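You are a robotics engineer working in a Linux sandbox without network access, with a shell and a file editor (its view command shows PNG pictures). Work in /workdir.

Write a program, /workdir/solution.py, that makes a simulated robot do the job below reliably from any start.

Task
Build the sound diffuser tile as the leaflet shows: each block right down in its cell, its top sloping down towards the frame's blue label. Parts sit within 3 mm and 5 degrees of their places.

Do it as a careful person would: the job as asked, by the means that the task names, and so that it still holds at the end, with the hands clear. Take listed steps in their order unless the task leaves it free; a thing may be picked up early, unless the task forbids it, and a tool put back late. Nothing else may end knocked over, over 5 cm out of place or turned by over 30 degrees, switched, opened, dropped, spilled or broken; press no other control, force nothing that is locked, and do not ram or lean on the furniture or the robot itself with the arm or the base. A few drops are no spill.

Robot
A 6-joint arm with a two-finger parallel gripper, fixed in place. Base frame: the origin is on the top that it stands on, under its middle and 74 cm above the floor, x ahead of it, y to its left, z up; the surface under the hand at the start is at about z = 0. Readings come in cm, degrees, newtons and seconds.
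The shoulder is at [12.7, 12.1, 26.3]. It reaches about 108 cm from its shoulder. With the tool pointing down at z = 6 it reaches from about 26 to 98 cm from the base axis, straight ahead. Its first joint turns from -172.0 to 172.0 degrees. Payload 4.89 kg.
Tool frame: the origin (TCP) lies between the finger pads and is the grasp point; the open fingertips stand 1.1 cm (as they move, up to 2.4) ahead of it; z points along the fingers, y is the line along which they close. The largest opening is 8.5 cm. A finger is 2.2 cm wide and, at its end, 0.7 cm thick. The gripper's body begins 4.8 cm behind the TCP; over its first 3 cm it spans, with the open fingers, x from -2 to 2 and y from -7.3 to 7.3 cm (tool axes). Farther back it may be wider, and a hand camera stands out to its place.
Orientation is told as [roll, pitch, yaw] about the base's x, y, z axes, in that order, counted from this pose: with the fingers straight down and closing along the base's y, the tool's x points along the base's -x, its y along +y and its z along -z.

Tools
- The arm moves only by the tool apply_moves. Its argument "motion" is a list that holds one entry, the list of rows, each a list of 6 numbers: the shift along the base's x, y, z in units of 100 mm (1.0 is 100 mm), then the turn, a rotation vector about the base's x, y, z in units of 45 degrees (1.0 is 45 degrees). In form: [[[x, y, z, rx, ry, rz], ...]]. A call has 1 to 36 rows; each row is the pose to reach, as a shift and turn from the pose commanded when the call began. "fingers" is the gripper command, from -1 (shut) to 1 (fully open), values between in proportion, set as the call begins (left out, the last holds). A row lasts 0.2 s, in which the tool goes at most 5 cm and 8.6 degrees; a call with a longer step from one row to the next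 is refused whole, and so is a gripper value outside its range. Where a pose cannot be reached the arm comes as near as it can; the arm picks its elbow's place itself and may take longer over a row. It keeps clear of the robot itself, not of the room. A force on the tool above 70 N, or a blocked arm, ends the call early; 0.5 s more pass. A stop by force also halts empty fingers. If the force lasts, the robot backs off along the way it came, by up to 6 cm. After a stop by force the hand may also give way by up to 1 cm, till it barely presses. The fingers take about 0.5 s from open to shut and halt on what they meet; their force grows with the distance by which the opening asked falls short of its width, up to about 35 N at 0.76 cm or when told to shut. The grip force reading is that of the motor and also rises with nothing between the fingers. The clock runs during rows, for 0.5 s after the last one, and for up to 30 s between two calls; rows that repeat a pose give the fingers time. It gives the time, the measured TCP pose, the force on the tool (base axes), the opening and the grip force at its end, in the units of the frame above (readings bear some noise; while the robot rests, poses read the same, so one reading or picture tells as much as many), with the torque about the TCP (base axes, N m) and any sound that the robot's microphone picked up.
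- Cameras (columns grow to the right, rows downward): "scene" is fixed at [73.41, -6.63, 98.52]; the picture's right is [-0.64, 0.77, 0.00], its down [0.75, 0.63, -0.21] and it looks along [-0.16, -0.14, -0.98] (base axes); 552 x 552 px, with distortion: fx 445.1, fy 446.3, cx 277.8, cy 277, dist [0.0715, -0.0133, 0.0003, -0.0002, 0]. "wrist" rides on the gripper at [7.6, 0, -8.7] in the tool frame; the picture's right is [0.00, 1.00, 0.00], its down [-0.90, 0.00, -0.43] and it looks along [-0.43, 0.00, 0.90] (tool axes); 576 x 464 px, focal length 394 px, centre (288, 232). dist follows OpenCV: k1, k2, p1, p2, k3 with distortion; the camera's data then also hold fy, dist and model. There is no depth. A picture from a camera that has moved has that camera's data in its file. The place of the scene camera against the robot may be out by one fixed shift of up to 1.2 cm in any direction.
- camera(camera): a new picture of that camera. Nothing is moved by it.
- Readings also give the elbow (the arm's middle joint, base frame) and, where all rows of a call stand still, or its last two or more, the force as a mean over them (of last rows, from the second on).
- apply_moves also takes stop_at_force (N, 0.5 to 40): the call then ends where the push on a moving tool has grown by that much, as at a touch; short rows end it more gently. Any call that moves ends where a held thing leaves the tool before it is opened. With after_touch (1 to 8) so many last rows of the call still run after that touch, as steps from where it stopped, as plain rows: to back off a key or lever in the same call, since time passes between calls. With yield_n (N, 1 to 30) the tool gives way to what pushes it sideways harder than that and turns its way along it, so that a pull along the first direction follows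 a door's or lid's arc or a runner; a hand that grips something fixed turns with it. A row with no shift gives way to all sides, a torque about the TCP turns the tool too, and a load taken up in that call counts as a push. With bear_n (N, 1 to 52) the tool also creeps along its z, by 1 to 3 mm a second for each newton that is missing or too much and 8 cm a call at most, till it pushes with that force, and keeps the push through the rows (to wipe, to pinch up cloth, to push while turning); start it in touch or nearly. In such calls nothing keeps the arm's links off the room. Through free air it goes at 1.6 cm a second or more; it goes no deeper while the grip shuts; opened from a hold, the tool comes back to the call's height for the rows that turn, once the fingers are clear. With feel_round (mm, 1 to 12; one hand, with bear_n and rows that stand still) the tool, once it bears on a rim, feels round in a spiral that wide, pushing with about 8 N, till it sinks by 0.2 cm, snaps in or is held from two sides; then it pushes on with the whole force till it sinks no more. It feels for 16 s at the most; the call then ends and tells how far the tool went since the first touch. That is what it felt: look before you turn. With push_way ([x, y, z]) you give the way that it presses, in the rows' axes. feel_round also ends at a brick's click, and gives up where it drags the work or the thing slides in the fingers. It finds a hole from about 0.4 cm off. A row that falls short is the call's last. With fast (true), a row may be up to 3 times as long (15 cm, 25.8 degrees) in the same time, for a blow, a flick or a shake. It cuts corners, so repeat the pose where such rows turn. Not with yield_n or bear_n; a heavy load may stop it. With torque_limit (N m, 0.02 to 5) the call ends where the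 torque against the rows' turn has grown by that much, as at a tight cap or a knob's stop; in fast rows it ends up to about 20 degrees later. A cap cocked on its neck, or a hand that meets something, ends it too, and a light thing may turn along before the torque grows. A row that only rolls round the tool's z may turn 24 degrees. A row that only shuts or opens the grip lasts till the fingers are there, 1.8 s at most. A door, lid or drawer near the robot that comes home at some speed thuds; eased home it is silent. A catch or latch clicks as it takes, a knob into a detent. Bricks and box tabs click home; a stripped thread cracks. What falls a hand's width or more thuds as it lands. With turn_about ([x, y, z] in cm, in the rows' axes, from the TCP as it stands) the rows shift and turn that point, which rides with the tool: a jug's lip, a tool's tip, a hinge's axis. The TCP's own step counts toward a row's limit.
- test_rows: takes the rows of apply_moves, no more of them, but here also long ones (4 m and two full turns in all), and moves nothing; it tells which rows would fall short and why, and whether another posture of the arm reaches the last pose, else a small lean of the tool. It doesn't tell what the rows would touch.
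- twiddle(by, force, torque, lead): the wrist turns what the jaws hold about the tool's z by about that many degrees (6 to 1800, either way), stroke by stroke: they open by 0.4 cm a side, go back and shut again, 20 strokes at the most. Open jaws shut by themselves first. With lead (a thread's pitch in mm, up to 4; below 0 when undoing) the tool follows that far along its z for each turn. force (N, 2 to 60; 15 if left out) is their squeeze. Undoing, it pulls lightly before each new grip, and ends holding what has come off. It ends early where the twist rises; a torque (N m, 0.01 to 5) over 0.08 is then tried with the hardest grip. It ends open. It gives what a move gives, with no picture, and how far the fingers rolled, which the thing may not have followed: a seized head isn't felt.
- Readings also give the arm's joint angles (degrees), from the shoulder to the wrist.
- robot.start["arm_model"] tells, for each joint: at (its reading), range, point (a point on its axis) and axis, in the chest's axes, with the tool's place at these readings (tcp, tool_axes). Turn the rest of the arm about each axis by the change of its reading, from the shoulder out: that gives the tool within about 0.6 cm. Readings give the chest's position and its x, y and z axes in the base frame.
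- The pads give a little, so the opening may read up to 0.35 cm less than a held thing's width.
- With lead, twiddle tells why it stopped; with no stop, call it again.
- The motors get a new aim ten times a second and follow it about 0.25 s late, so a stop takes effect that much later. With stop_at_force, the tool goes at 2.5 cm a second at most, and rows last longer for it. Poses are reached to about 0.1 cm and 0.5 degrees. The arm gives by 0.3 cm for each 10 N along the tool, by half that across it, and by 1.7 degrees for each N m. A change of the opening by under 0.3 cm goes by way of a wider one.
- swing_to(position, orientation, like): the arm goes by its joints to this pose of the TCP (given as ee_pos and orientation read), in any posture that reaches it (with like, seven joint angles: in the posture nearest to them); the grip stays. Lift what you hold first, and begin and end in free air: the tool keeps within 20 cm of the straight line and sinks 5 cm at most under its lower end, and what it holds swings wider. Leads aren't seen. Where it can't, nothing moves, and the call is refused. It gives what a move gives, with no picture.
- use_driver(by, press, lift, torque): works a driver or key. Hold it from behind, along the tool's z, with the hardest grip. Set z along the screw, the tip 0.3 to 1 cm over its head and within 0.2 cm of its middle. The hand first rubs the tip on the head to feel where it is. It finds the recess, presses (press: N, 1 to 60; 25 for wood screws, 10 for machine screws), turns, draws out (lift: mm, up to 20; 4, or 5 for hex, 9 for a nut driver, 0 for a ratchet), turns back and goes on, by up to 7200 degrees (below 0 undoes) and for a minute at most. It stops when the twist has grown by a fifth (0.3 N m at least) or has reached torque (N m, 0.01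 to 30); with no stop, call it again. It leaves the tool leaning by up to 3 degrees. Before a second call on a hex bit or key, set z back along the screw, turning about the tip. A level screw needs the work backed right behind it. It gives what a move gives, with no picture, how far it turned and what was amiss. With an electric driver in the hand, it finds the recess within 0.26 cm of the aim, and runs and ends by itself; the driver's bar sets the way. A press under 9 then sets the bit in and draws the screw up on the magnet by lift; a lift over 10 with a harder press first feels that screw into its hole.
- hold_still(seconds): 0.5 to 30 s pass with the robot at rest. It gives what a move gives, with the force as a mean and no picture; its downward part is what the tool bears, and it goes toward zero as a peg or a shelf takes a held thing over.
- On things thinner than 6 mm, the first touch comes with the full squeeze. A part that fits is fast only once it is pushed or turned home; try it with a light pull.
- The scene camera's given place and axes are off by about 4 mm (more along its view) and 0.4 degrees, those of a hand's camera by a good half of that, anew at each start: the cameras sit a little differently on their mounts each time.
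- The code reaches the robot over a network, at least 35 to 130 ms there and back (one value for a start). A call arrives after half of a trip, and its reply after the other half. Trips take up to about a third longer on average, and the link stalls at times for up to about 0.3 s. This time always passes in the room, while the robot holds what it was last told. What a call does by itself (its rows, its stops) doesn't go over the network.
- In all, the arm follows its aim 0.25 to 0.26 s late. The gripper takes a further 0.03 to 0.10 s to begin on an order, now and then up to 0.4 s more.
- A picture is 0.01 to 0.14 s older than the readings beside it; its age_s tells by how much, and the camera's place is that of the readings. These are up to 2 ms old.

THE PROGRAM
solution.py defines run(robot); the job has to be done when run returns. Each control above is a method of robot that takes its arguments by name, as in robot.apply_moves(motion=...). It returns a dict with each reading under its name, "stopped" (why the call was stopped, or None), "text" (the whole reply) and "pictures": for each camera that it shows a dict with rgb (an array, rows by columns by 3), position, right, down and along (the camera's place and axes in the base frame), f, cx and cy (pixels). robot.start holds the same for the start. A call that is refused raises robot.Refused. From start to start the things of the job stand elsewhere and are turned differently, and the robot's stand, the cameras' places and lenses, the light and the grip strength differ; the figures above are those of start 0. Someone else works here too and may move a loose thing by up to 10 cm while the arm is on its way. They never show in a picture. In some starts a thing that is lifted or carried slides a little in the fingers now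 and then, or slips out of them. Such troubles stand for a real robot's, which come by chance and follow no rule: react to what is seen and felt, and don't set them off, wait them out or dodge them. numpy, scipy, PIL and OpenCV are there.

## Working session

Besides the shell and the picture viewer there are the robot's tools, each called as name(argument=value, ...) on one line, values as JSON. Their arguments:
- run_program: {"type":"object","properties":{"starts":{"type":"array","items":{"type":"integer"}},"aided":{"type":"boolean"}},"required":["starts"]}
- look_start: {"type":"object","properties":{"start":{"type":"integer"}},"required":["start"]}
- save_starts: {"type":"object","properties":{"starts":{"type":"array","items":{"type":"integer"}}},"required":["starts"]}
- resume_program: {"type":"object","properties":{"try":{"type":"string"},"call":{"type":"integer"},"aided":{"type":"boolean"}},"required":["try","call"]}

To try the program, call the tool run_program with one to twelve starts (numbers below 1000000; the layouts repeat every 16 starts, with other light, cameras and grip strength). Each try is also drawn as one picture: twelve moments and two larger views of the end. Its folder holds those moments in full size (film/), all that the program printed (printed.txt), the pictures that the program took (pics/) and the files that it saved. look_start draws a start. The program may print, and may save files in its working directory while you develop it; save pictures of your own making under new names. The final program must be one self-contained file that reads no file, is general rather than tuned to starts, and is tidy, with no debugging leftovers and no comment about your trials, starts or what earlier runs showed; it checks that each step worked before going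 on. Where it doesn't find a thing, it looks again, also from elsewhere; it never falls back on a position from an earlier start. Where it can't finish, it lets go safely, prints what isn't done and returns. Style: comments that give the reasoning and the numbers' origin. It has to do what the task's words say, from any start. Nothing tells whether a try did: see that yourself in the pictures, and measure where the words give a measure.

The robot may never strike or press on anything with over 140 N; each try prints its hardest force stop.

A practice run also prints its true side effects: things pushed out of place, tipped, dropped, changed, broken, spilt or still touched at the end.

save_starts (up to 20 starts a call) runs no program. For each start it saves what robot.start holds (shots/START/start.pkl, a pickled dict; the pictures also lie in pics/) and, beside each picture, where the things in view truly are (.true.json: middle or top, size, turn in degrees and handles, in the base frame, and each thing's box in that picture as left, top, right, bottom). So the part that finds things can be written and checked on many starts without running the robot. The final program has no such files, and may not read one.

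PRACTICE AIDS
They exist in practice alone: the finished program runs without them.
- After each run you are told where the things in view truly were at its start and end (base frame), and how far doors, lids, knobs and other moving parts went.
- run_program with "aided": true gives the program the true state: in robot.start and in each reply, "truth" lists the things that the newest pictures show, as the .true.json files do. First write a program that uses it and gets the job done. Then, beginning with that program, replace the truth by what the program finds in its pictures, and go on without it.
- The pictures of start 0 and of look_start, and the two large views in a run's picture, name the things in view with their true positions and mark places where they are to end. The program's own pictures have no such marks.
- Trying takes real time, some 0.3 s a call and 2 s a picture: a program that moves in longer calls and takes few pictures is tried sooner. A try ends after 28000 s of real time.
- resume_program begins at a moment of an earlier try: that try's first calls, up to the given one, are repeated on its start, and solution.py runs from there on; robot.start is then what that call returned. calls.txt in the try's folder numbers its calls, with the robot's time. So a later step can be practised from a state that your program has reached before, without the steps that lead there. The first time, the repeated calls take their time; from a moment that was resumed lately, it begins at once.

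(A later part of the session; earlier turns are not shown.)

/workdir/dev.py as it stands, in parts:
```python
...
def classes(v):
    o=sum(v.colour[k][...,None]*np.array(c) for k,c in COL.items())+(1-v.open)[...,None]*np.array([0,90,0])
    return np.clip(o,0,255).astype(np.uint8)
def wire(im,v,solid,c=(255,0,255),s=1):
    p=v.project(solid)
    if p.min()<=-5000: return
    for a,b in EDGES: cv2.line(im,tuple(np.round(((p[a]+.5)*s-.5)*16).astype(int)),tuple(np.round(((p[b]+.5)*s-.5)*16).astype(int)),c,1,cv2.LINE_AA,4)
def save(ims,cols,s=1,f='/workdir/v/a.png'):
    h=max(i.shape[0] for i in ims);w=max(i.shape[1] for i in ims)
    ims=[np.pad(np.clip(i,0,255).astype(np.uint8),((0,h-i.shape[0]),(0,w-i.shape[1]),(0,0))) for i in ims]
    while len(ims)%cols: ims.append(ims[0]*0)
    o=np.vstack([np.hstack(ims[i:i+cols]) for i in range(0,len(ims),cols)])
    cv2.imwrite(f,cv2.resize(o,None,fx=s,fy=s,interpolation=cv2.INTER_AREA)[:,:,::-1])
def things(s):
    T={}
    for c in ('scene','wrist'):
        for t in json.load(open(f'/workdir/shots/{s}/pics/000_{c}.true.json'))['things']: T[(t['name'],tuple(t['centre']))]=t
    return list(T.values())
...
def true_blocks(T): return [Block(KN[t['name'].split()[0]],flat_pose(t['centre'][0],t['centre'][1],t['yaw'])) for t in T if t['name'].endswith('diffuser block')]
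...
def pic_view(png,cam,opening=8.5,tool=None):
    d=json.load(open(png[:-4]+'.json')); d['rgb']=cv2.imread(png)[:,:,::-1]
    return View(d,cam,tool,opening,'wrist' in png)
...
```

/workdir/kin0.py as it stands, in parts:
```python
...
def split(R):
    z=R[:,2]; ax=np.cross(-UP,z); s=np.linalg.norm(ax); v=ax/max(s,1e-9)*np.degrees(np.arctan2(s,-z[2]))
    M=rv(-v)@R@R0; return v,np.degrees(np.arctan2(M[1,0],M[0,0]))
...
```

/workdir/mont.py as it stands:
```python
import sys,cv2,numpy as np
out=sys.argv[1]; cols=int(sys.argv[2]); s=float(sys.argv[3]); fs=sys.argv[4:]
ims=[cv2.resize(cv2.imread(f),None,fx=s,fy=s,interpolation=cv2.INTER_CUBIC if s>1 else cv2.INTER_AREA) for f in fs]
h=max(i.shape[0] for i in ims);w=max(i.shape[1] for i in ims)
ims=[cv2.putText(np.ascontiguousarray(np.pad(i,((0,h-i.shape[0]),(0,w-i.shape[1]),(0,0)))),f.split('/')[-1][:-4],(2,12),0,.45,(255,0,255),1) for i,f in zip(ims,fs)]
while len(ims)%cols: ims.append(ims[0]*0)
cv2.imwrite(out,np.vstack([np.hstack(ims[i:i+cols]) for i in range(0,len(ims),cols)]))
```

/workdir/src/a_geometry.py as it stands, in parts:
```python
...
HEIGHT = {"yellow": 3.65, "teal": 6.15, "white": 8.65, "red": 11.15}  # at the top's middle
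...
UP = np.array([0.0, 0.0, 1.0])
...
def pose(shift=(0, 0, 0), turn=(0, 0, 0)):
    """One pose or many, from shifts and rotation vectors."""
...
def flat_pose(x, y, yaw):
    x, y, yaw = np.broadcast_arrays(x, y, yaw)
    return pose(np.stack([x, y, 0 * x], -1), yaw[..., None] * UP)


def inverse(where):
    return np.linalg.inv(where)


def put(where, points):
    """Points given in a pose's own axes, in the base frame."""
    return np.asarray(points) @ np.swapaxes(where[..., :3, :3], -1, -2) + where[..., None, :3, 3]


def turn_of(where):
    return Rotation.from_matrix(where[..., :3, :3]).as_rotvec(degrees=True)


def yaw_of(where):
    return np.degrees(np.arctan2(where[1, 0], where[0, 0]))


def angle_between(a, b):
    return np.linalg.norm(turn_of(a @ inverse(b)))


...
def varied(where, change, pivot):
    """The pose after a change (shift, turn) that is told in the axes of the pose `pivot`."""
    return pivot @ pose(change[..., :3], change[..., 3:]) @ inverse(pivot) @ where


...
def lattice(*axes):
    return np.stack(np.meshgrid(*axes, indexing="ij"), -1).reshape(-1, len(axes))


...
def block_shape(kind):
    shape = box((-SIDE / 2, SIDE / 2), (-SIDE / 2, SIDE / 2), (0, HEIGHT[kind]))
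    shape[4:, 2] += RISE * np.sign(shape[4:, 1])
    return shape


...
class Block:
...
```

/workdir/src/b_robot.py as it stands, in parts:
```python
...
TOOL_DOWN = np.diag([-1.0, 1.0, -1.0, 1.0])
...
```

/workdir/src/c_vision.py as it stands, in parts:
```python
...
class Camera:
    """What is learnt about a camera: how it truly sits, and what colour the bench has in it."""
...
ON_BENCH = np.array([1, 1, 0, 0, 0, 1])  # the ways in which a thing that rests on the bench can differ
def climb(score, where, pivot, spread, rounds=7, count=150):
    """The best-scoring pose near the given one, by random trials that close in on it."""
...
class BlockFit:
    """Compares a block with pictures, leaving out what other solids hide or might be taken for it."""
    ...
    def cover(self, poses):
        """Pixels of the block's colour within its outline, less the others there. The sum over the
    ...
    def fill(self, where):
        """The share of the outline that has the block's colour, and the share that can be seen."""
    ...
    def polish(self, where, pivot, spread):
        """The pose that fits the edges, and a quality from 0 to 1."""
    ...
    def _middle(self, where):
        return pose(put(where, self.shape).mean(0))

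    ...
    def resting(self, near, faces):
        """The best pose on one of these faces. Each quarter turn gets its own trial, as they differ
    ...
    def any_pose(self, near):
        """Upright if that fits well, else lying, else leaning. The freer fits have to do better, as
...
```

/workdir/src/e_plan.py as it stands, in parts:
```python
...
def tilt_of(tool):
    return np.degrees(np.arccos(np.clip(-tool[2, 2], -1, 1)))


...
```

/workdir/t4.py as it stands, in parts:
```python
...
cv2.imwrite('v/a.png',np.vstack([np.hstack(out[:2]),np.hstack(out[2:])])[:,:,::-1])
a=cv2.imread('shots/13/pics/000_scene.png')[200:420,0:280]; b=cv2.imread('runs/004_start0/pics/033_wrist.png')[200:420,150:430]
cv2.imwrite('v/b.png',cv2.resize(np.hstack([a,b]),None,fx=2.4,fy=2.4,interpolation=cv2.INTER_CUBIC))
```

View /workdir/v/a.png

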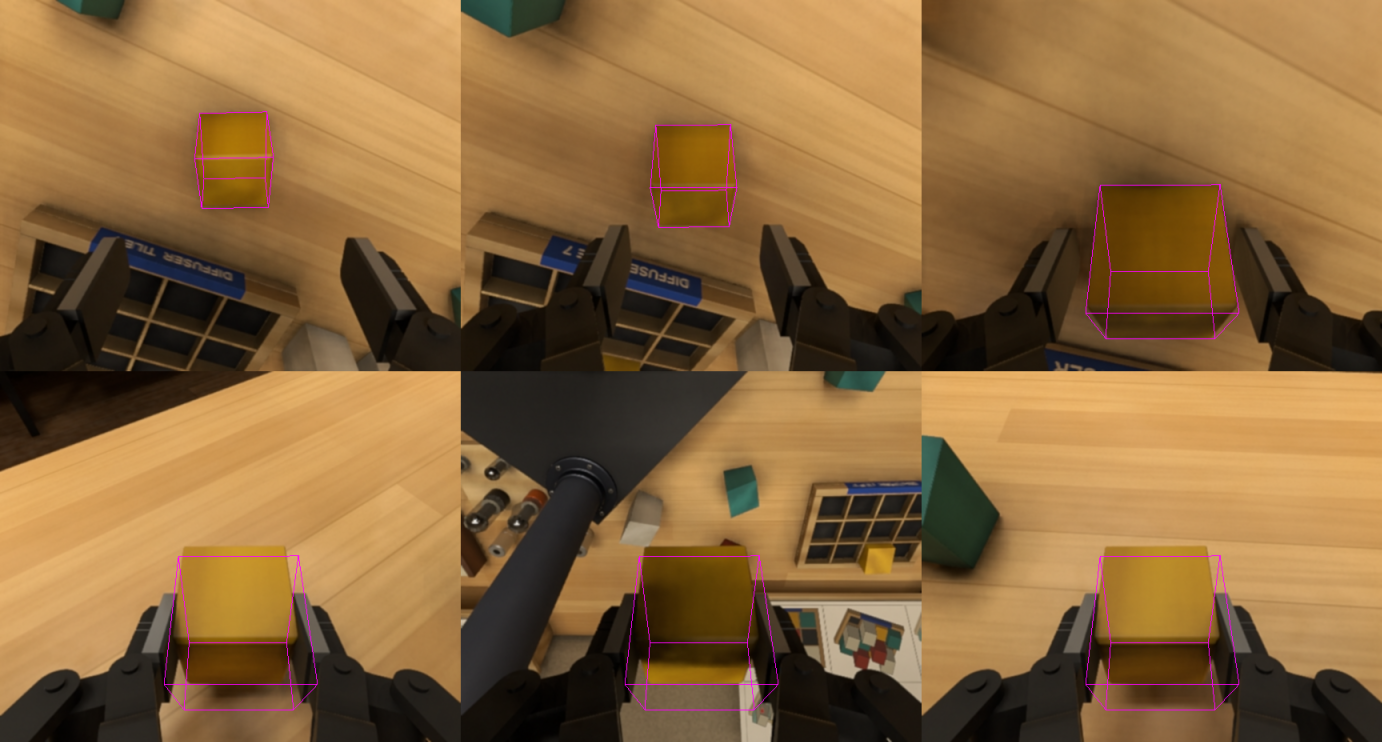

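```bash
cd /workdir && cat > t14.py <<'E'
exec(open('dev.py').read())
cam=Camera(.3); cam.error=np.array([-0.03,-0.22,-0.34,-0.1,-0.5,0.18]); P='runs/011_start3/pics/'
pic_view(P+'070_wrist.png',cam)
ims=[]
v=pic_view(P+'103_wrist.png',cam,6.5); near=np.array([27,-45.6,2.])
w,q=BlockFit('yellow',[v],near,[],[]).resting(near,[1]); held=inverse(v.tool)@w
print(put(held,block_shape('yellow')))
for n in ('109','121','124'):
    v=pic_view(P+n+'_wrist.png',cam,4.5); where=v.tool@held; pads=v.tool@pose((0,0,1.2))
    fit=BlockFit('yellow',[v],put(where,block_shape('yellow')).mean(0),[],[])
    x,z,r=lattice(np.arange(-2,2.1,.25),np.arange(-1,3,.25),np.arange(-30,31,3)).T
    ch=np.c_[x,0*x,z,0*x,r,0*x]; c=fit.cover(varied(where,ch,pads)); 
    spread = np.array([0.3, 0.08, 0.3, 0.5, 3, 0.5])
    for k in np.argsort(-c)[:5]:
        f,q=fit.polish(varied(where,ch[k],pads),pads,spread); d=inverse(pads)@f@inverse(where)@pads; print(n,ch[k],c[k],q,fit.fill(f),d[:3,3],turn_of(d))
    f0,q=fit.polish(where,pads,spread); d=inverse(pads)@f0@inverse(where)@pads; print('plain',q,fit.fill(f0),fit.cover(f0[None]),d[:3,3],turn_of(d))
    im=v.image.copy(); wire(im,v,put(f,block_shape('yellow'))); ims.append(im); im=classes(v); wire(im,v,put(f0,block_shape('yellow'))); ims.append(im)
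save(ims[::2]+ims[1::2],3,.8)
E
python t14.py
```

```text
[[-3.25  2.41  0.03]
 [-3.26 -2.05  0.02]
 [ 0.61 -2.05 -2.21]
 [ 0.61  2.41 -2.2 ]
 [-1.86  2.4   2.43]
 [-1.87 -2.06  2.43]
 [ 2.86 -2.06  1.71]
 [ 2.87  2.4   1.71]]
109 [-0.25 -0.    1.75 -0.   -9.   -0.  ] 21612.668073061912 0.7806748778396904 (np.float32(0.9269625), np.float32(0.72605944)) [-0.12 -0.05  1.66] [-0.02 -6.46 -0.34]
109 [-0.25 -0.    1.75 -0.   -6.   -0.  ] 21462.171465069645 0.884147809860333 (np.float32(0.97801924), np.float32(0.76846594)) [-0.58 -0.09  2.11] [ 0.05 -7.63  0.16]
109 [ -0.5   -0.     2.25  -0.   -24.    -0.  ] 21370.450101291324 0.7273574259107528 (np.float32(0.9789759), np.float32(0.8091856)) [-0.74  0.01  2.53] [ -0.03 -23.85  -0.09]
109 [-0.5 -0.   2.  -0.  -9.  -0. ] 21317.001426544382 0.8831897482269865 (np.float32(0.9782331), np.float32(0.76799244)) [-0.59 -0.09  2.12] [ 0.06 -7.64  0.17]
109 [ -0.5  -0.    2.   -0.  -12.   -0. ] 21303.946504899344 0.8832329634787429 (np.float32(0.9782331), np.float32(0.76799244)) [-0.59 -0.09  2.11] [ 0.06 -7.66  0.17]
plain 0.5159258179026728 (np.float32(0.7724029), np.float32(0.66009706)) [14231.06] [-0.15  0.07  0.12] [ 0.03 -0.61  0.07]
121 [-0.25 -0.    1.75 -0.   -9.   -0.  ] 20673.648875319057 0.7762878687507253 (np.float32(0.9076663), np.float32(0.73508525)) [-0.13 -0.05  1.7 ] [-0.05 -6.77 -0.15]
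121 [0.   0.   1.25 0.   3.   0.  ] 20670.181682825612 0.8227943638318151 (np.float32(0.9313694), np.float32(0.6671401)) [-0.06  0.03  1.22] [-0.06  4.55 -0.1 ]
121 [0.25 0.   1.   0.   3.   0.  ] 20633.7773691728 0.7207791456803746 (np.float32(0.88576627), np.float32(0.6595644)) [0.11 0.03 1.26] [-0.05 -0.29 -0.03]
121 [-0.25 -0.    1.75 -0.   -6.   -0.  ] 20562.4008667574 0.793012066314531 (np.float32(0.9052283), np.float32(0.7145478)) [-0.1  -0.03  1.61] [ 0.01 -4.78 -0.16]
121 [ -0.5   -0.     2.25  -0.   -18.    -0.  ] 20548.42320331658 0.6498555983923529 (np.float32(0.9346974), np.float32(0.8068182)) [-0.51 -0.05  2.28] [ -0.02 -17.33   0.09]
plain 0.5002441184394962 (np.float32(0.7426626), np.float32(0.59090906)) [12654.97] [ 0.03 -0.05 -0.02] [ 0.05 -0.5   0.  ]
124 [-0.25 -0.    1.75 -0.   -9.   -0.  ] 21454.532840512136 0.790654605760388 (np.float32(0.9118502), np.float32(0.7144886)) [-0.06 -0.04  1.62] [ 0.   -6.14 -0.22]
124 [ -0.5   -0.     2.25  -0.   -24.    -0.  ] 21271.89877983568 0.7048750354091633 (np.float32(0.9741216), np.float32(0.8181818)) [-0.74 -0.01  2.56] [  0.01 -24.81  -0.05]
124 [-0.25 -0.    1.75 -0.   -6.   -0.  ] 21227.384843225238 0.8673756522781734 (np.float32(0.9721264), np.float32(0.77272725)) [-0.59 -0.11  2.13] [ 0.1  -7.48  0.25]
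124 [-0.5 -0.   2.  -0.  -9.  -0. ] 21220.95686154516 0.8608657402191889 (np.float32(0.96938574), np.float32(0.77272725)) [-0.59 -0.09  2.14] [ 0.11 -7.5   0.25]
124 [ -0.5   -0.     2.25  -0.   -21.    -0.  ] 21124.08380683276 0.7217407724962391 (np.float32(0.9746879), np.float32(0.8090376)) [-0.78  0.02  2.57] [ -0.04 -20.76  -0.08]
plain 0.573209864106288 (np.float32(0.7789274), np.float32(0.6666667)) [14521.54] [-0.1   0.08  0.19] [0.02 0.85 0.07]
```

View /workdir/v/a.png

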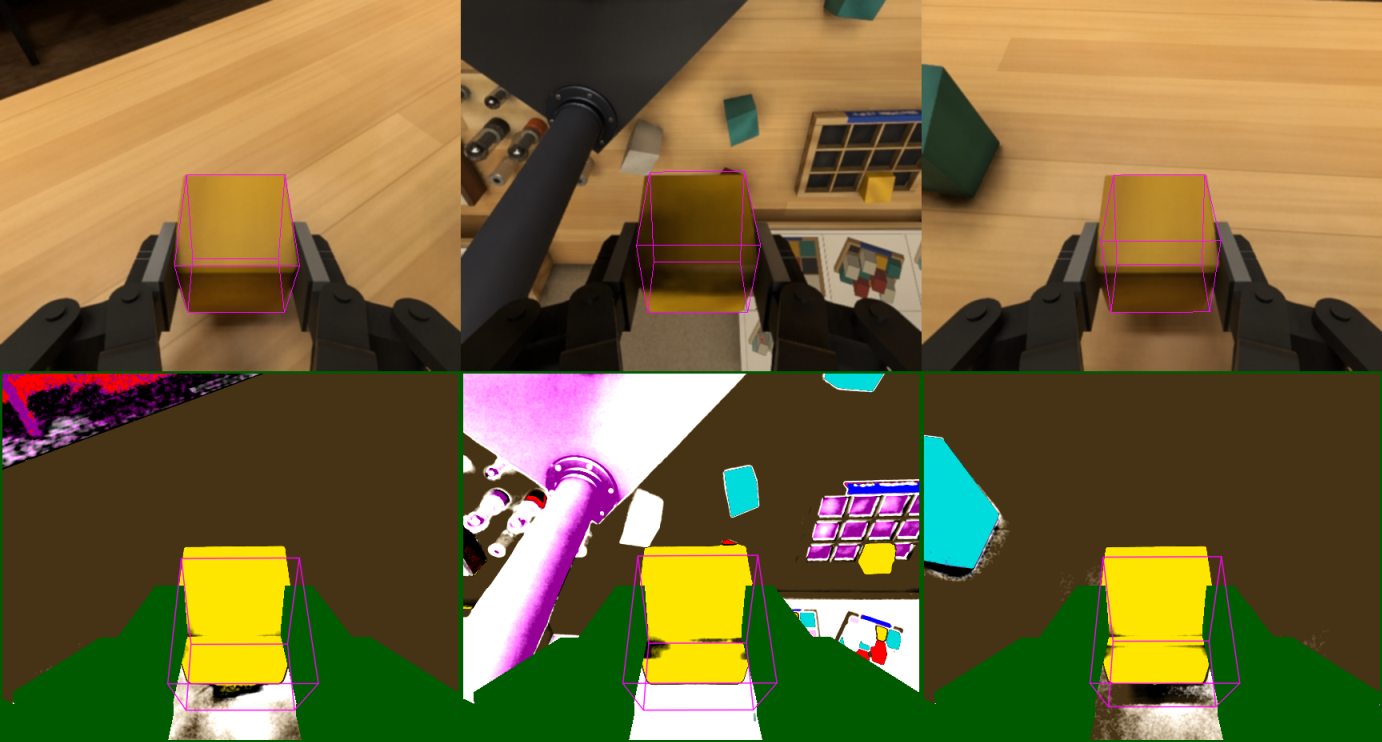

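```bash
cd /workdir && for r in 009_start2 011_start5 011_start6 011_start14; do echo == $r; grep -h "hold" runs/$r/log.txt | awk '{printf "%s ",$4}'; echo; done; grep -B5 -A8 "no fit" runs/011_start6/log.txt | cut -c1-200; grep -A12 "SETBACK" runs/011_start6/log.txt | cut -c1-330
```

```text
== 009_start2
0.79 0.76 0.79 0.77 0.79 0.92 0.85 0.95 0.95 0.92 0.97 0.97 0.98 
== 011_start5
0.73 0.88 0.89 0.91 0.92 0.97 0.84 0.98 0.99 0.94 0.91 0.97 0.85 
== 011_start6
0.78 0.76 0.75 0.72 0.81 0.84 0.89 0.92 0.96 0.86 0.83 0.84 0.86 0.94 0.99 0.95 
== 011_start14
0.79 0.80 0.91 0.87 0.87 0.96 0.94 0.93 0.94 0.96 0.98 0.94 
121s t=98 seat 0.84 [-0.   -0.01 -0.08] 0.36
131s t=106 examine yellow 0.88 0.15 0.45
136s t=112 before closing 0.79 0.01
157s t=126 hold 0.76 [ 0.01  0.03 -0.08] 0.04
157s t=126 frame 0.65 [-0.01 -0.02] 0.08
157s t=126 no fit 0.10 [[ -42.73   49.27   80.49  129.64   90.09 -159.97]]
158s t=126 hold 0.75 [-0.02  0.02  0.05] 0.12
166s t=130 hold 0.72 [-0.1  -0.07  0.16] 0.15
170s t=133 down -0.13
176s t=138 examine yellow 0.88 0.15 0.11
181s t=143 before closing 0.77 0.03
192s t=151 hold 0.81 [ 0.06  0.05 -0.05] 1.35
192s t=151 frame 0.69 [ 0.01 -0.01] 0.04
197s t=155 in (2, 1) 0.08 0.08 [0.7 0.5 0.7]
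590s t=448 SETBACK the arm was stopped on its way stopped in row 7: the held thing left the tool; the commanded pose is now the measured one
637s t=488 frame 0.73 [0.03 0.28] 0.86
639s t=488 survey True [('r', 101.8, -39.2, 5.6, 37, True)]
647s t=500 examine red 0.92 0.33 8.21
654s t=509 examine red 0.94 0.35 8.94
657s t=512 examine red 0.92 0.02 0.16
661s t=517 before closing 0.98 0.04
669s t=524 hold 0.99 [0.07 0.1  0.03] 0.30
672s t=528 down 0.01
678s t=533 examine red 0.91 0.10 0.10
684s t=539 before closing 0.90 0.02
692s t=546 hold 0.95 [0.02 0.09 0.01] 0.20
692s t=546 frame 0.74 [ 0.01 -0.02] 0.04
```

```bash
cd /workdir && for r in 009_start2 011_start5 011_start6 011_start14; do echo == $r; grep -h " in (" runs/$r/log.txt | cut -d' ' -f4-7 | tr '\n' ';'; echo;  grep -h " seat " runs/$r/log.txt | cut -d' ' -f4- | tr '\n' ';'; echo; grep -h "examine" runs/$r/log.txt | cut -d' ' -f4- | tr '\n' ';'; echo; done
```

```text
== 009_start2
(0, 1) 1.36 -0.01;(2, 1) 0.03 0.03;(0, 3) -0.00 -0.00;(1, 2) 1.15 -0.04;(2, 0) -0.01 -0.01;(0, 0) 1.31 -0.01;(2, 2) 1.34 0.01;(1, 3) 0.07 0.07;(0, 2) 1.25 -0.22;(1, 1) -0.02 -0.02;
0.88 [ 0.   -0.01  0.  ] 0.54;0.86 [-0.01 -0.02  0.11] 0.87;0.92 [-0.01  0.   -0.04] 0.33;0.93 [-0.01  0.02 -0.01] 0.52;0.94 [-0.01 -0.01 -0.07] 0.51;0.98 [ 0.03  0.02 -0.04] 0.97;0.94 [0.01 0.   0.05] 0.56;0.98 [0.02 0.01 0.05] 0.35;0.87 [0.02 0.   0.01] 0.14;0.90 [-0.01 -0.02 -0.08] 0.34;
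yellow 0.79 0.06 0.41;yellow 0.95 0.17 1.64;yellow 0.76 0.27 1.68;teal 0.84 0.03 89.83;teal 0.85 0.00 0.40;teal 0.85 0.09 0.65;teal 0.89 0.22 177.23;teal 0.88 0.02 0.09;white 0.91 0.02 0.15;white 0.82 0.08 0.86;white 0.79 0.12 1.20;red 0.91 0.06 1.51;red 0.90 0.05 0.08;
== 011_start5
(0, 1) 1.14 -0.15;(2, 1) 0.04 0.04;(0, 3) 1.31 0.00;(1, 2) -0.07 -0.07;(2, 0) 0.00 0.00;(0, 0) 0.05 0.05;(1, 3) 1.36 0.03;(2, 2) 1.14 -0.07;(0, 2) 0.02 0.02;(1, 1) -0.05 -0.05;
0.82 [ 0.01 -0.01 -0.1 ] 0.57;0.88 [0.01 0.02 0.09] 1.09;0.93 [ 0.01 -0.03  0.08] 1.02;0.91 [-0.   -0.01 -0.06] 0.17;0.92 [ 0.   -0.04  0.05] 0.77;0.97 [ 0.01 -0.05  0.06] 0.84;0.89 [-0.01 -0.    0.03] 0.56;0.90 [-0.01 -0.02 -0.  ] 0.65;0.92 [-0.02  0.01  0.03] 0.49;0.85 [-0.03 -0.03 -0.1 ] 0.52;
yellow 0.72 0.04 87.68;yellow 0.73 0.07 179.68;yellow 0.88 0.04 91.90;yellow 0.85 2.09 179.76;yellow 0.86 0.11 0.35;yellow 0.82 2.10 179.69;yellow 0.91 0.06 0.35;yellow 0.88 0.06 0.28;teal 0.89 0.13 0.20;teal 0.90 0.09 0.03;teal 0.91 0.10 88.88;teal 0.92 0.02 0.10;white 0.91 0.08 0.91;white 0.89 0.06 0.61;white 0.93 0.10 0.24;red 0.95 0.13 0.95;red 0.91 0.16 0.30;
== 011_start6
(0, 1) 1.22 -0.14;(2, 1) 0.08 0.08;(0, 3) 1.21 -0.08;(1, 2) -0.01 -0.01;(2, 0) 1.27 -0.09;(0, 0) -0.04 -0.04;(2, 2) 0.05 0.05;(1, 3) 1.39 1.36;(1, 3) 1.31 1.26;(1, 3) 1.44 -0.00;(0, 2) 1.19 -0.08;(1, 1) -0.02 -0.02;
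0.84 [-0.   -0.01 -0.08] 0.36;0.87 [-0.   -0.01  0.11] 0.67;0.90 [ 0.01 -0.01 -0.05] 0.13;0.92 [-0.   -0.    0.09] 0.79;0.92 [-0.01 -0.01  0.02] 0.53;0.87 [ 0.01 -0.03 -0.07] 0.34;0.87 [-0.02 -0.04  0.03] 0.77;0.95 [-0.01 -0.    0.01] 0.97;0.85 [ 0.   -0.01 -0.09] 0.06;0.83 [ 0.   -0.03 -0.  ] 0.19;
yellow 0.91 0.09 0.13;yellow 0.88 0.15 0.45;yellow 0.88 0.15 0.11;teal 0.89 0.01 0.36;teal 0.90 0.04 0.03;teal 0.93 0.01 89.59;teal 0.91 0.07 0.27;white 0.83 0.06 0.90;white 0.88 0.06 0.40;white 0.93 0.13 0.39;red 0.95 0.12 90.50;red 0.80 0.11 86.32;red 0.94 0.13 86.38;red 0.93 0.06 0.01;red 0.94 0.05 0.46;red 0.92 0.33 8.21;red 0.94 0.35 8.94;red 0.92 0.02 0.16;red 0.91 0.10 0.10;
== 011_start14
(0, 1) -0.05 -0.05;(2, 1) 1.22 -0.11;(0, 3) 1.19 -0.04;(1, 2) 1.20 -0.05;(2, 0) 1.36 -0.10;(0, 0) -0.03 -0.03;(2, 2) -0.00 -0.00;(1, 3) -0.02 -0.02;(0, 2) -0.06 -0.06;(1, 1) -0.08 -0.08;
0.82 [ 0.01 -0.   -0.05] 0.70;0.85 [-0.01 -0.01  0.05] 0.79;0.90 [-0.02 -0.   -0.08] 0.63;0.92 [ 0.   -0.01 -0.  ] 0.17;0.90 [-0.01  0.02  0.02] 0.75;0.97 [-0.01 -0.   -0.  ] 0.42;0.95 [ 0.02 -0.02  0.05] 0.47;0.96 [ 0.   -0.01  0.03] 0.59;0.85 [ 0.01 -0.   -0.04] 0.26;0.88 [ 0.01 -0.03  0.02] 0.27;
yellow 0.86 0.04 0.37;yellow 0.88 0.06 0.34;teal 0.73 0.16 85.53;teal 0.90 0.14 86.68;teal 0.87 0.05 0.08;teal 0.89 0.10 0.83;teal 0.87 0.09 0.83;white 0.93 0.09 0.05;white 0.89 0.09 0.64;white 0.97 0.12 0.31;white 0.95 0.07 0.45;red 0.91 0.09 0.68;red 0.91 0.04 1.85;red 0.91 0.07 0.17;
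```

```bash
cd /workdir && cat >> dev.py <<'E'
import re
def all_things(s): return list({(t['name'],tuple(np.round(t['centre'],0))):t for t in things(s%16)+things(s%16+16)}.values())
def run_cam(run):
    l=[l for l in open(f'/workdir/runs/{run}/log.txt') if ' cameras ' in l][0]; a,b=re.findall(r'\[([^\]]*)\]',l)
    w,s=Camera(.3),Camera(.9); w.error=np.array(a.split(),float); s.error=np.array(b.split(),float); return w,s
def run_views(run,name='wrist'):
    cam=run_cam(run)[name!='wrist']
    for f in sorted(glob.glob(f'/workdir/runs/{run}/pics/*_{name}.png')):
        v=pic_view(f,cam,6.5); v.tag=f.split('/')[-1][:3]; yield v
E
cat > t15.py <<'E'
exec(open('dev.py').read())
H=[]
for run in sys.argv[1:]:
    s=int(run.split('start')[1]); B=true_blocks(all_things(s))
    for v in run_views(run):
        for b in B:
            l=put(inverse(v.tool),[b.pose[:3,3]+UP*(HEIGHT[b.kind]-1)])[0]
            if np.hypot(*l[:2])<2 and 6<l[2]<12:
                others=[o.solid for o in B if o is not b]
                fit=BlockFit(b.kind,[v],b.middle,others,[o.solid for o in B if o is not b and o.kind==b.kind])
                if fit.fill(b.pose)[0]<.6: continue
                H.append((v,b,others))
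                r=[]
                for q in (0,90,180,270):
                    st=b.pose@pose(turn=(0,0,q)); sp=ON_BENCH*(.5,.5,0,0,0,5)
                    c,_=climb(fit.cover,st,fit._middle(st),sp); w,ql=fit.polish(c,fit._middle(c),sp); r.append((ql,fit.cover(w[None])[0]))
                m=max(x[1] for x in r); w,q=fit.any_pose(b.middle)
                print(run,v.tag,b.kind,'tilt',round(tilt_of(v.tool)),'side',round(yaw_of(inverse(b.pose)@v.tool@TOOL_DOWN)),' '.join(f'{a:.2f}/{c/m:.2f}' for a,c in r),'| any',round(q,2),round(angle_between(w,b.pose)),'BAD' if angle_between(w,b.pose)>5 else '')
pickle.dump(H,open('v/hover.pkl','wb'))
E
python t15.py 009_start2 011_start5 011_start6 011_start14 011_start3
```

```text
009_start2 031 yellow tilt 0 side 89 0.86/1.00 0.70/0.96 0.66/0.83 0.68/0.89 | any 0.86 0 
009_start2 049 yellow tilt 0 side 92 0.89/1.00 0.72/0.90 0.69/0.80 0.68/0.87 | any 0.94 1 
009_start2 085 teal tilt 0 side 1 0.92/1.00 0.72/0.91 0.64/0.90 0.69/0.89 | any 0.92 1 
009_start2 088 teal tilt 0 side 91 0.87/1.00 0.63/0.88 0.59/0.94 0.70/0.91 | any 0.87 1 
009_start2 106 teal tilt 0 side 0 0.92/1.00 0.73/0.90 0.63/0.90 0.70/0.91 | any 0.92 1 
009_start2 126 teal tilt 0 side 88 0.92/1.00 0.76/0.97 0.72/0.86 0.73/0.93 | any 0.92 0 
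009_start2 128 teal tilt 0 side 90 0.91/1.00 0.74/0.94 0.72/0.83 0.72/0.92 | any 0.75 89 BAD
009_start2 143 white tilt 0 side 90 0.96/1.00 0.76/0.94 0.60/0.84 0.79/0.91 | any 0.96 0 
009_start2 161 white tilt 1 side 91 0.85/0.99 0.59/0.91 0.55/1.00 0.55/0.92 | any 0.85 1 
009_start2 179 white tilt 0 side 89 0.83/0.91 0.54/0.89 0.55/1.00 0.50/0.88 | any 0.9 93 BAD
009_start2 197 red tilt 0 side 89 0.93/1.00 0.81/0.95 0.67/0.84 0.80/0.91 | any 0.93 1 
009_start2 215 red tilt 1 side 91 0.93/1.00 0.80/0.93 0.58/0.89 0.78/0.93 | any 0.93 1 
011_start5 042 yellow tilt 0 side 90 0.80/1.00 0.71/0.94 0.68/0.83 0.73/0.91 | any 0.8 1 
011_start5 044 yellow tilt 0 side 178 0.91/1.00 0.65/0.88 0.73/0.93 0.74/0.92 | any 0.91 1 
011_start5 048 yellow tilt 0 side -2 0.88/1.00 0.71/0.94 0.71/0.92 0.69/0.91 | any 0.88 0 
011_start5 051 yellow tilt 0 side 90 0.82/1.00 0.70/0.93 0.67/0.85 0.72/0.93 | any 0.82 0 
011_start5 055 yellow tilt 0 side 91 0.86/1.00 0.72/0.94 0.68/0.84 0.68/0.93 | any 0.86 0 
011_start5 076 yellow tilt 15 side 89 0.82/1.00 0.80/0.95 0.66/0.88 0.78/0.94 | any 0.82 0 
011_start5 080 yellow tilt 0 side -90 0.91/1.00 0.69/0.86 0.58/0.87 0.63/0.85 | any 0.91 0 
011_start5 114 teal tilt 0 side -91 0.88/1.00 0.70/0.89 0.66/0.69 0.70/0.82 | any 0.88 1 
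011_start5 131 teal tilt 0 side 89 0.90/1.00 0.72/0.98 0.64/0.83 0.73/0.89 | any 0.72 87 BAD
011_start5 150 teal tilt 0 side -180 0.91/1.00 0.70/0.90 0.65/0.93 0.75/0.94 | any 0.91 1 
011_start5 153 teal tilt 0 side -91 0.92/1.00 0.71/0.89 0.66/0.89 0.71/0.83 | any 0.92 1 
011_start5 168 white tilt 0 side -91 0.90/1.00 0.69/0.93 0.58/0.82 0.71/0.87 | any 0.9 0 
011_start5 184 white tilt 0 side 0 0.88/1.00 0.57/0.88 0.59/0.90 0.60/0.91 | any 0.88 1 
011_start5 201 white tilt 0 side 90 0.93/1.00 0.79/0.94 0.76/0.85 0.77/0.91 | any 0.93 1 
011_start5 219 red tilt 0 side -91 0.95/1.00 0.77/0.91 0.55/0.90 0.75/0.85 | any 0.95 0 
011_start5 235 red tilt 15 side 89 0.91/1.00 0.80/0.95 0.77/0.86 0.81/0.94 | any 0.91 0 
011_start6 045 yellow tilt 0 side 91 0.91/1.00 0.74/0.95 0.70/0.85 0.70/0.93 | any 0.91 1 
011_start6 066 yellow tilt 0 side 90 0.88/1.00 0.70/0.93 0.67/0.82 0.71/0.87 | any 0.88 0 
011_start6 102 teal tilt 0 side 90 0.89/1.00 0.75/0.98 0.61/0.84 0.74/0.91 | any 0.89 1 
011_start6 119 teal tilt 0 side 0 0.90/1.00 0.69/0.96 0.62/0.91 0.69/0.93 | any 0.9 0 
011_start6 135 teal tilt 0 side 179 0.93/1.00 0.72/0.90 0.62/0.93 0.75/0.96 | any 0.93 0 
011_start6 137 teal tilt 1 side 90 0.90/1.00 0.76/0.94 0.73/0.85 0.74/0.90 | any 0.91 1 
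011_start6 154 white tilt 0 side 90 0.83/1.00 0.66/0.98 0.55/0.96 0.65/0.94 | any 0.83 1 
011_start6 169 white tilt 15 side 91 0.88/1.00 0.74/0.93 0.69/0.78 0.73/0.89 | any 0.88 1 
011_start6 184 white tilt 0 side 89 0.93/1.00 0.75/0.92 0.59/0.88 0.76/0.93 | any 0.93 0 
011_start6 219 red tilt 0 side -179 0.95/1.00 0.71/0.91 0.72/0.86 0.80/0.92 | any 0.95 0 
011_start6 221 red tilt 0 side 90 0.93/1.00 0.81/0.94 0.58/0.86 0.79/0.92 | any 0.81 89 BAD
011_start6 223 red tilt 0 side 177 0.94/1.00 0.77/0.92 0.73/0.89 0.80/0.95 | any 0.94 0 
011_start6 225 red tilt 0 side 90 0.93/1.00 0.80/0.94 0.58/0.87 0.79/0.91 | any 0.81 87 BAD
011_start6 243 red tilt 45 side 90 0.94/1.00 0.76/0.84 0.58/0.89 0.76/0.89 | any 0.94 1 
011_start6 280 red tilt 45 side -88 0.95/1.00 0.83/0.95 0.78/0.86 0.79/0.91 | any 0.95 8 BAD
011_start6 283 red tilt 45 side 101 0.94/1.00 0.63/0.91 0.52/0.84 0.77/0.88 | any 0.94 2 
011_start6 285 red tilt 45 side 92 0.92/1.00 0.77/0.84 0.54/0.74 0.76/0.89 | any 0.92 2 
011_start14 033 yellow tilt 0 side 91 0.85/1.00 0.72/0.95 0.67/0.85 0.69/0.94 | any 0.85 1 
011_start14 049 yellow tilt 0 side 91 0.88/1.00 0.71/0.95 0.67/0.84 0.71/0.90 | any 0.88 1 
011_start14 069 teal tilt 0 side 91 0.87/1.00 0.72/0.86 0.60/0.86 0.70/0.91 | any 0.7 87 BAD
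011_start14 075 teal tilt 0 side 176 0.90/1.00 0.69/0.89 0.62/0.92 0.73/0.95 | any 0.9 0 
011_start14 080 teal tilt 0 side 90 0.87/1.00 0.72/0.99 0.58/0.87 0.71/0.90 | any 0.71 87 BAD
011_start14 098 teal tilt 0 side 89 0.89/1.00 0.70/0.96 0.63/0.86 0.73/0.92 | any 0.89 0 
011_start14 118 teal tilt 15 side 1 0.87/1.00 0.74/0.95 0.63/0.85 0.69/0.86 | any 0.87 0 
011_start14 139 white tilt 0 side 90 0.93/1.00 0.78/0.97 0.68/0.84 0.71/0.96 | any 0.93 0 
011_start14 154 white tilt 0 side 90 0.89/1.00 0.68/0.95 0.58/0.90 0.67/0.93 | any 0.89 0 
011_start14 171 white tilt 15 side 136 0.97/1.00 0.77/0.96 0.76/0.88 0.76/0.92 | any 0.97 0 
011_start14 201 red tilt 0 side 89 0.91/0.98 0.79/1.00 0.55/0.89 0.80/0.92 | any 0.91 0 
011_start14 218 red tilt 30 side 2 0.91/1.00 0.72/0.94 0.86/0.91 0.79/0.90 | any 0.91 0 
011_start3 054 yellow tilt 0 side 91 0.90/1.00 0.71/0.96 0.67/0.84 0.70/0.91 | any 0.9 0 
011_start3 082 yellow tilt 0 side -90 0.91/1.00 0.63/0.88 0.51/0.87 0.66/0.82 | any 0.91 1 
011_start3 194 teal tilt 15 side -90 0.93/0.93 0.80/0.90 0.64/0.82 0.61/1.00 | any 0.93 0 
```

```bash
cd /workdir && sed -n 1,42p runs/011_start5/log.txt | cut -c1-330
```

```text
5s t=4 bearings 0 0.79 True
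22s t=19 frame 0.87 [ 0.13 -0.22] 0.25
22s t=19 cameras [-0.25 -0.03 -0.02 -0.02  0.13 -0.05] [-0.63  0.16  0.88 -0.14  0.08  0.04]
29s t=27 leaflet 0.71 [ 57.64 -47.79] 179.95 wyrt-rtwtyw-
43s t=37 frame 0.88 [-0.38 -0.14] 0.51
46s t=37 survey True [('r', 89.3, -40.4, 5.6, -60, True), ('r', 32.6, -46.4, 5.6, 19, True), ('t', 86.0, -8.3, 3.1, 5, True), ('t', 47.9, -20.0, 3.1, 41, True), ('t', 39.7, -24.0, 3.1, 75, True), ('y', 30.4, -24.1, 1.8, 167, True), ('y', 81.8, -25.0, 1.8, -119, True), ('w', 26.7, -33.7, 4.3, 161, True), ('w', 81.1, -42.5, 4.3, 4
47s t=37 pull 3.90 0.00
54s t=45 frame 0.91 [-0.    0.08] 0.13
59s t=50 frame 0.79 [-0.04  0.03] 0.05
70s t=58 frame 0.89 [-0.06  0.03] 0.24
76s t=63 examine yellow 0.72 0.04 87.68
82s t=67 examine yellow 0.73 0.07 179.68
90s t=75 examine yellow 0.88 0.04 91.90
95s t=80 examine yellow 0.85 2.09 179.76
103s t=86 examine yellow 0.86 0.11 0.35
107s t=91 before closing 0.70 0.02
123s t=101 hold 0.73 [-0.08 -0.02  0.13] 0.46
123s t=101 frame 0.75 [ 0.   -0.06] 0.03
131s t=106   push {} -0.15
131s t=106 in (0, 1) 1.14 -0.15 [-1.18  2.94  7.38]
137s t=110 frame 0.78 [-0.   -0.02] 0.04
137s t=110 seat 0.82 [ 0.01 -0.01 -0.1 ] 0.57
145s t=119 examine yellow 0.82 2.10 179.69
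153s t=126 examine yellow 0.91 0.06 0.35
158s t=131 before closing 0.84 0.02
175s t=142 hold 0.88 [-0.06  0.1   0.02] 0.66
175s t=142 frame 0.66 [0.06 0.03] 0.05
175s t=142 no fit 0.15 [[-53.76  39.71 100.15 139.56  90.01  32.93]]
176s t=142 hold 0.89 [ 0.    0.03 -0.  ] 0.08
182s t=147 hold 0.91 [ 0.01 -0.01 -0.01] 0.25
185s t=150 down -0.03
191s t=155 examine yellow 0.88 0.06 0.28
196s t=160 before closing 0.89 0.05
206s t=167 hold 0.92 [ 0.   -0.   -0.03] 0.31
206s t=167 frame 0.66 [0.03 0.03] 0.01
210s t=171 in (2, 1) 0.04 0.04 [-0.2  0.1  0.4]
214s t=174 frame 0.79 [-0.05 -0.04] 0.01
214s t=174 seat 0.88 [0.01 0.02 0.09] 1.09
217s t=177 examine teal 0.89 0.13 0.20
221s t=182 before closing 0.83 0.04
229s t=189 hold 0.97 [-0.01 -0.02  0.01] 0.30
229s t=189 frame 0.81 [0.06 0.09] 0.05
```

```bash
cd /workdir && grep survey runs/011_start5/log.txt | cut -c300-; python - <<'E'
exec(open('dev.py').read())
print([(b.kind,b.pose[:2,3],yaw_of(b.pose).round()) for b in true_blocks(all_things(5)) if b.kind=='yellow'])
for v in run_views('011_start5'):
    if '040'<v.tag<'095': print(v.tag,v.tool[:3,3],yaw_of(v.tool@TOOL_DOWN).round(),tilt_of(v.tool).round())
E
cd runs/011_start5/pics; python /workdir/mont.py /workdir/v/a.png 3 0.7 042_wrist.png 048_wrist.png 051_wrist.png 055_wrist.png 076_wrist.png 080_wrist.png
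```

```text
rue), ('w', 81.1, -42.5, 4.3, 42, True), ('w', 72.7, -33.6, 4.3, 43, True)]
[('yellow', array([ 81.8, -24.9]), np.float64(-120.0)), ('yellow', array([ 30.4, -24.1]), np.float64(167.0))]
042 [ 30.3  -24.17  12.15] -103.0 0.0
044 [ 30.39 -24.1   12.08] -15.0 0.0
048 [ 30.48 -24.13  12.13] 165.0 0.0
051 [ 30.5  -24.07  12.11] -103.0 0.0
055 [ 81.87 -24.82  12.  ] -29.0 0.0
058 [ 81.89 -24.85   4.09] -30.0 0.0
065 [ 53.07 -32.67   8.25] 94.0 0.0
072 [ 52.97 -32.76  12.72] 93.0 0.0
076 [ 29.89 -26.43  11.06] -104.0 15.0
080 [ 30.4  -24.18  11.61] 77.0 0.0
083 [ 30.31 -24.17   3.61] 76.0 0.0
090 [ 53.66 -42.49   7.26] -87.0 1.0
091 [ 53.66 -42.49   7.27] -87.0 1.0
093 [ 63.57 -17.74   6.7 ] -70.0 0.0
```

View /workdir/v/a.png

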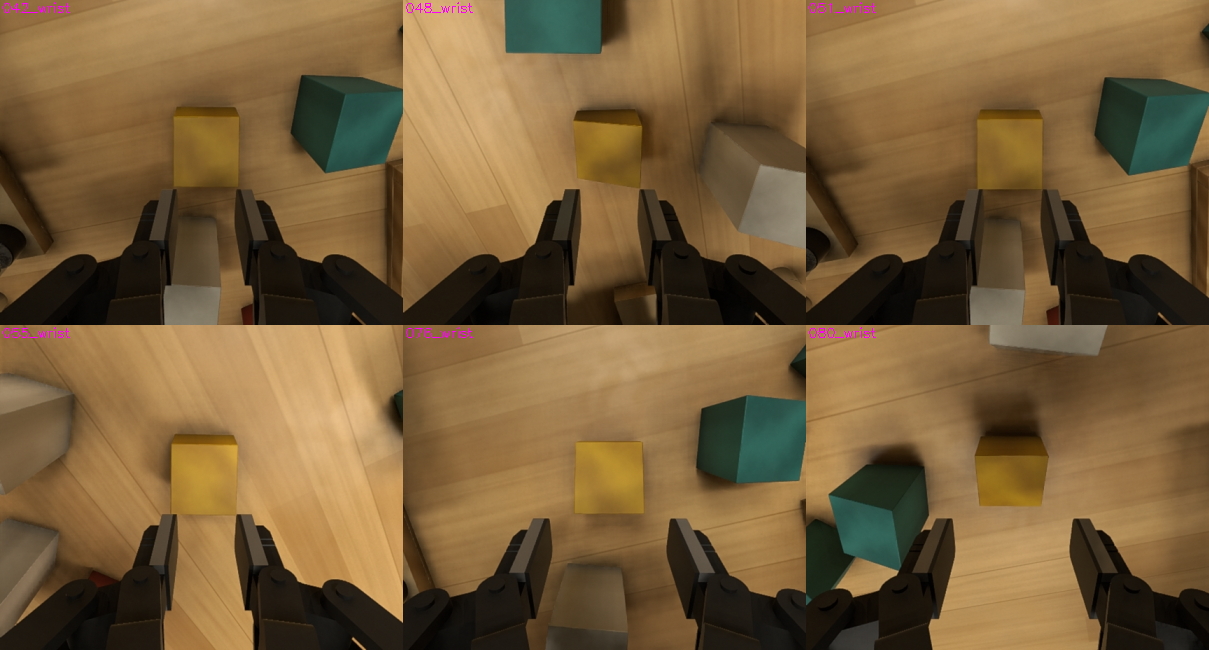

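```bash
cd /workdir && cat >> dev.py <<'E'
def surveys(run):
    """groups of survey views (wrist+scene) of a run"""
    w,s=run_cam(run); out=[]; cur=[]; last=None
    fs=sorted(glob.glob(f'/workdir/runs/{run}/pics/*.png'))
    for f in fs[3:]:
        if 'wrist' in f:
            v=pic_view(f,w,8.5); last=v
            if v.given[2,3]>40 and int(f.split('/')[-1][:3])>19: cur.append(v)
            else: cur=[]
        elif cur: v=pic_view(f,s,8.5,last.tool); cur.append(v)
        v.tag=f.split('/')[-1][:3]
        if len(cur)==5: out.append(cur); cur=[]
    return out
E
cat > t16.py <<'E'
exec(open('dev.py').read())
w,s=run_cam('011_start3'); P='runs/011_start3/pics/'
import os
print([os.path.basename(f)[:5] for f in sorted(glob.glob(P+'*.png'))][:90])
S=surveys('011_start3'); print([[v.tag for v in g] for g in S])
g=S[2]; ims=[]
for v in g:
    im=classes(v); raw=v.image.copy()
    for p in ((79.9,-75.6),(44.7,-20.4),(50,-26),(-10.1,-27.3)):
        for i in (im,raw): wire(i,v,Block('white',flat_pose(*p,17)).solid,(255,0,255))
    ims+=[raw,im]
save(ims[::2]+ims[1::2],5,.62)
E
python t16.py
```

```text
['000_s', '000_w', '004_s', '006_w', '009_w', '011_w', '014_w', '018_w', '020_w', '021_s', '023_w', '028_w', '029_s', '031_w', '035_w', '036_s', '040_w', '041_s', '045_w', '049_w', '050_s', '054_w', '058_w', '066_w', '067_s', '070_w', '074_w', '075_s', '079_w', '082_w', '086_w', '090_w', '096_w', '100_w', '103_w', '109_w', '114_w', '115_s', '117_w', '119_w', '120_s', '121_w', '124_w', '129_w', '130_s', '132_w', '134_w', '135_s', '136_w', '141_w', '142_s', '144_w', '146_w', '147_s', '149_w', '150_s', '152_w', '154_w', '155_s', '157_w', '158_s', '160_w', '162_w', '163_s', '167_w', '168_s', '171_w', '174_w', '175_s', '177_w', '178_s', '180_w', '182_w', '183_s', '186_w', '187_s',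 '189_w', '191_w', '192_s', '194_w', '197_w', '202_w', '207_w', '208_s', '210_w', '212_w', '213_s', '216_w', '217_s', '219_w']
[['020', '021', '023', '028', '029'], ['031', '035', '036', '040', '041'], ['066', '067', '070', '074', '075'], ['114', '115', '117', '119', '120'], ['129', '130', '132', '134', '135'], ['136', '141', '142', '144', '147'], ['149', '150', '152', '154', '155'], ['157', '158', '160', '162', '163'], ['167', '168', '171', '174', '175'], ['177', '178', '180', '182', '183'], ['186', '187', '189', '191', '192'], ['207', '208', '210', '212', '213'], ['216', '217', '219', '221', '222'], ['225', '226', '228', '231', '232'], ['246', '247', '249', '251', '252'], ['256', '257', '260', '262', '263'], ['266', '267', '269', '271', '272'], ['274', '275', '277', '279', '280']]
```

View /workdir/v/a.png

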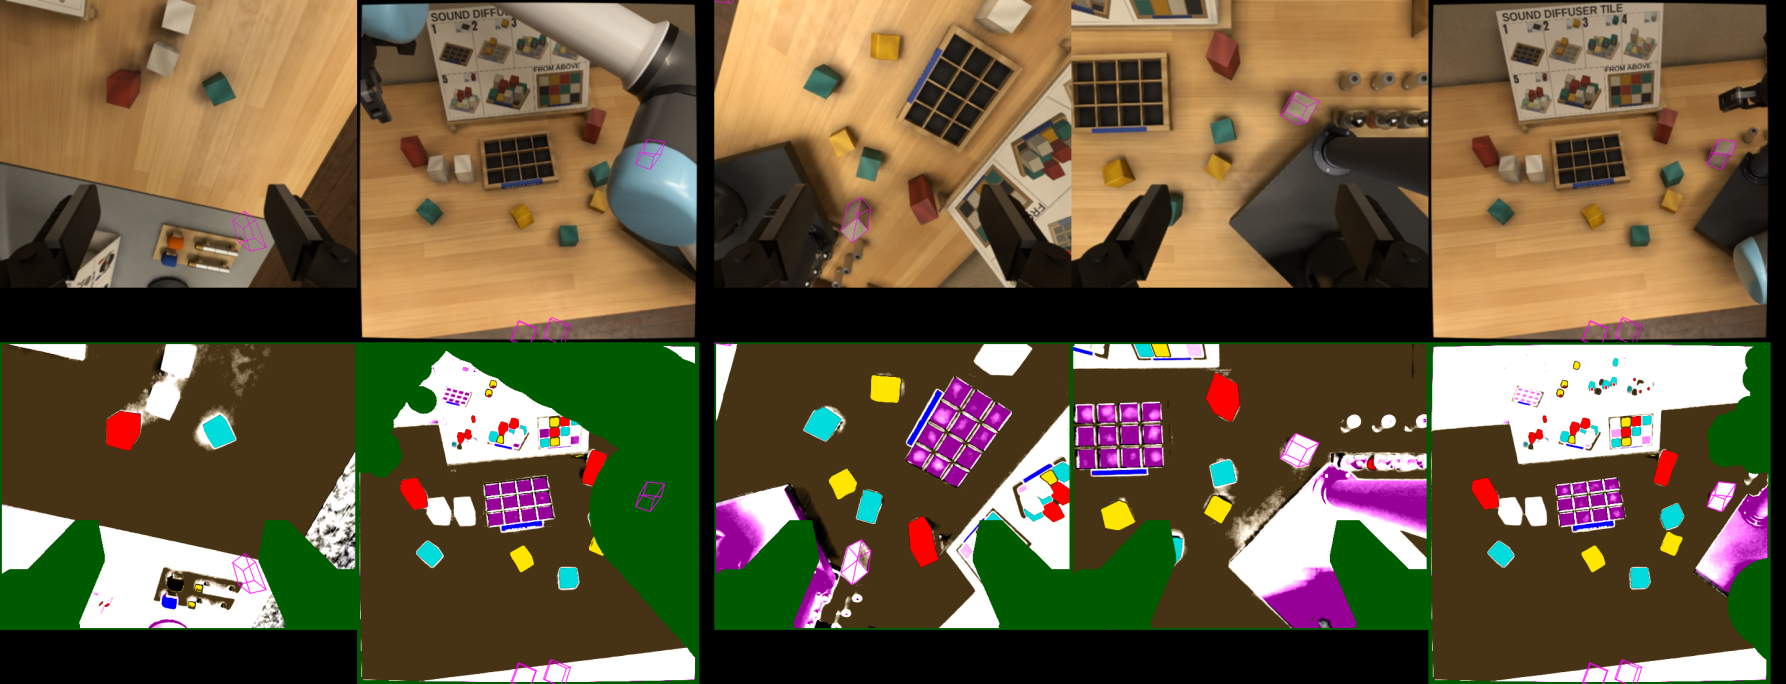

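```bash
cd /workdir && python - <<'E'
import cv2,numpy as np
ims=[cv2.putText(cv2.resize(cv2.imread(f'shots/{s}/pics/000_scene.png'),(470,470),interpolation=cv2.INTER_AREA),str(s),(5,20),0,.7,(255,0,255),2) for s in range(16,32)]
cv2.imwrite('v/a.png',np.vstack([np.hstack(ims[i:i+4]) for i in range(0,16,4)]))
E
```

```text
(no output)
```

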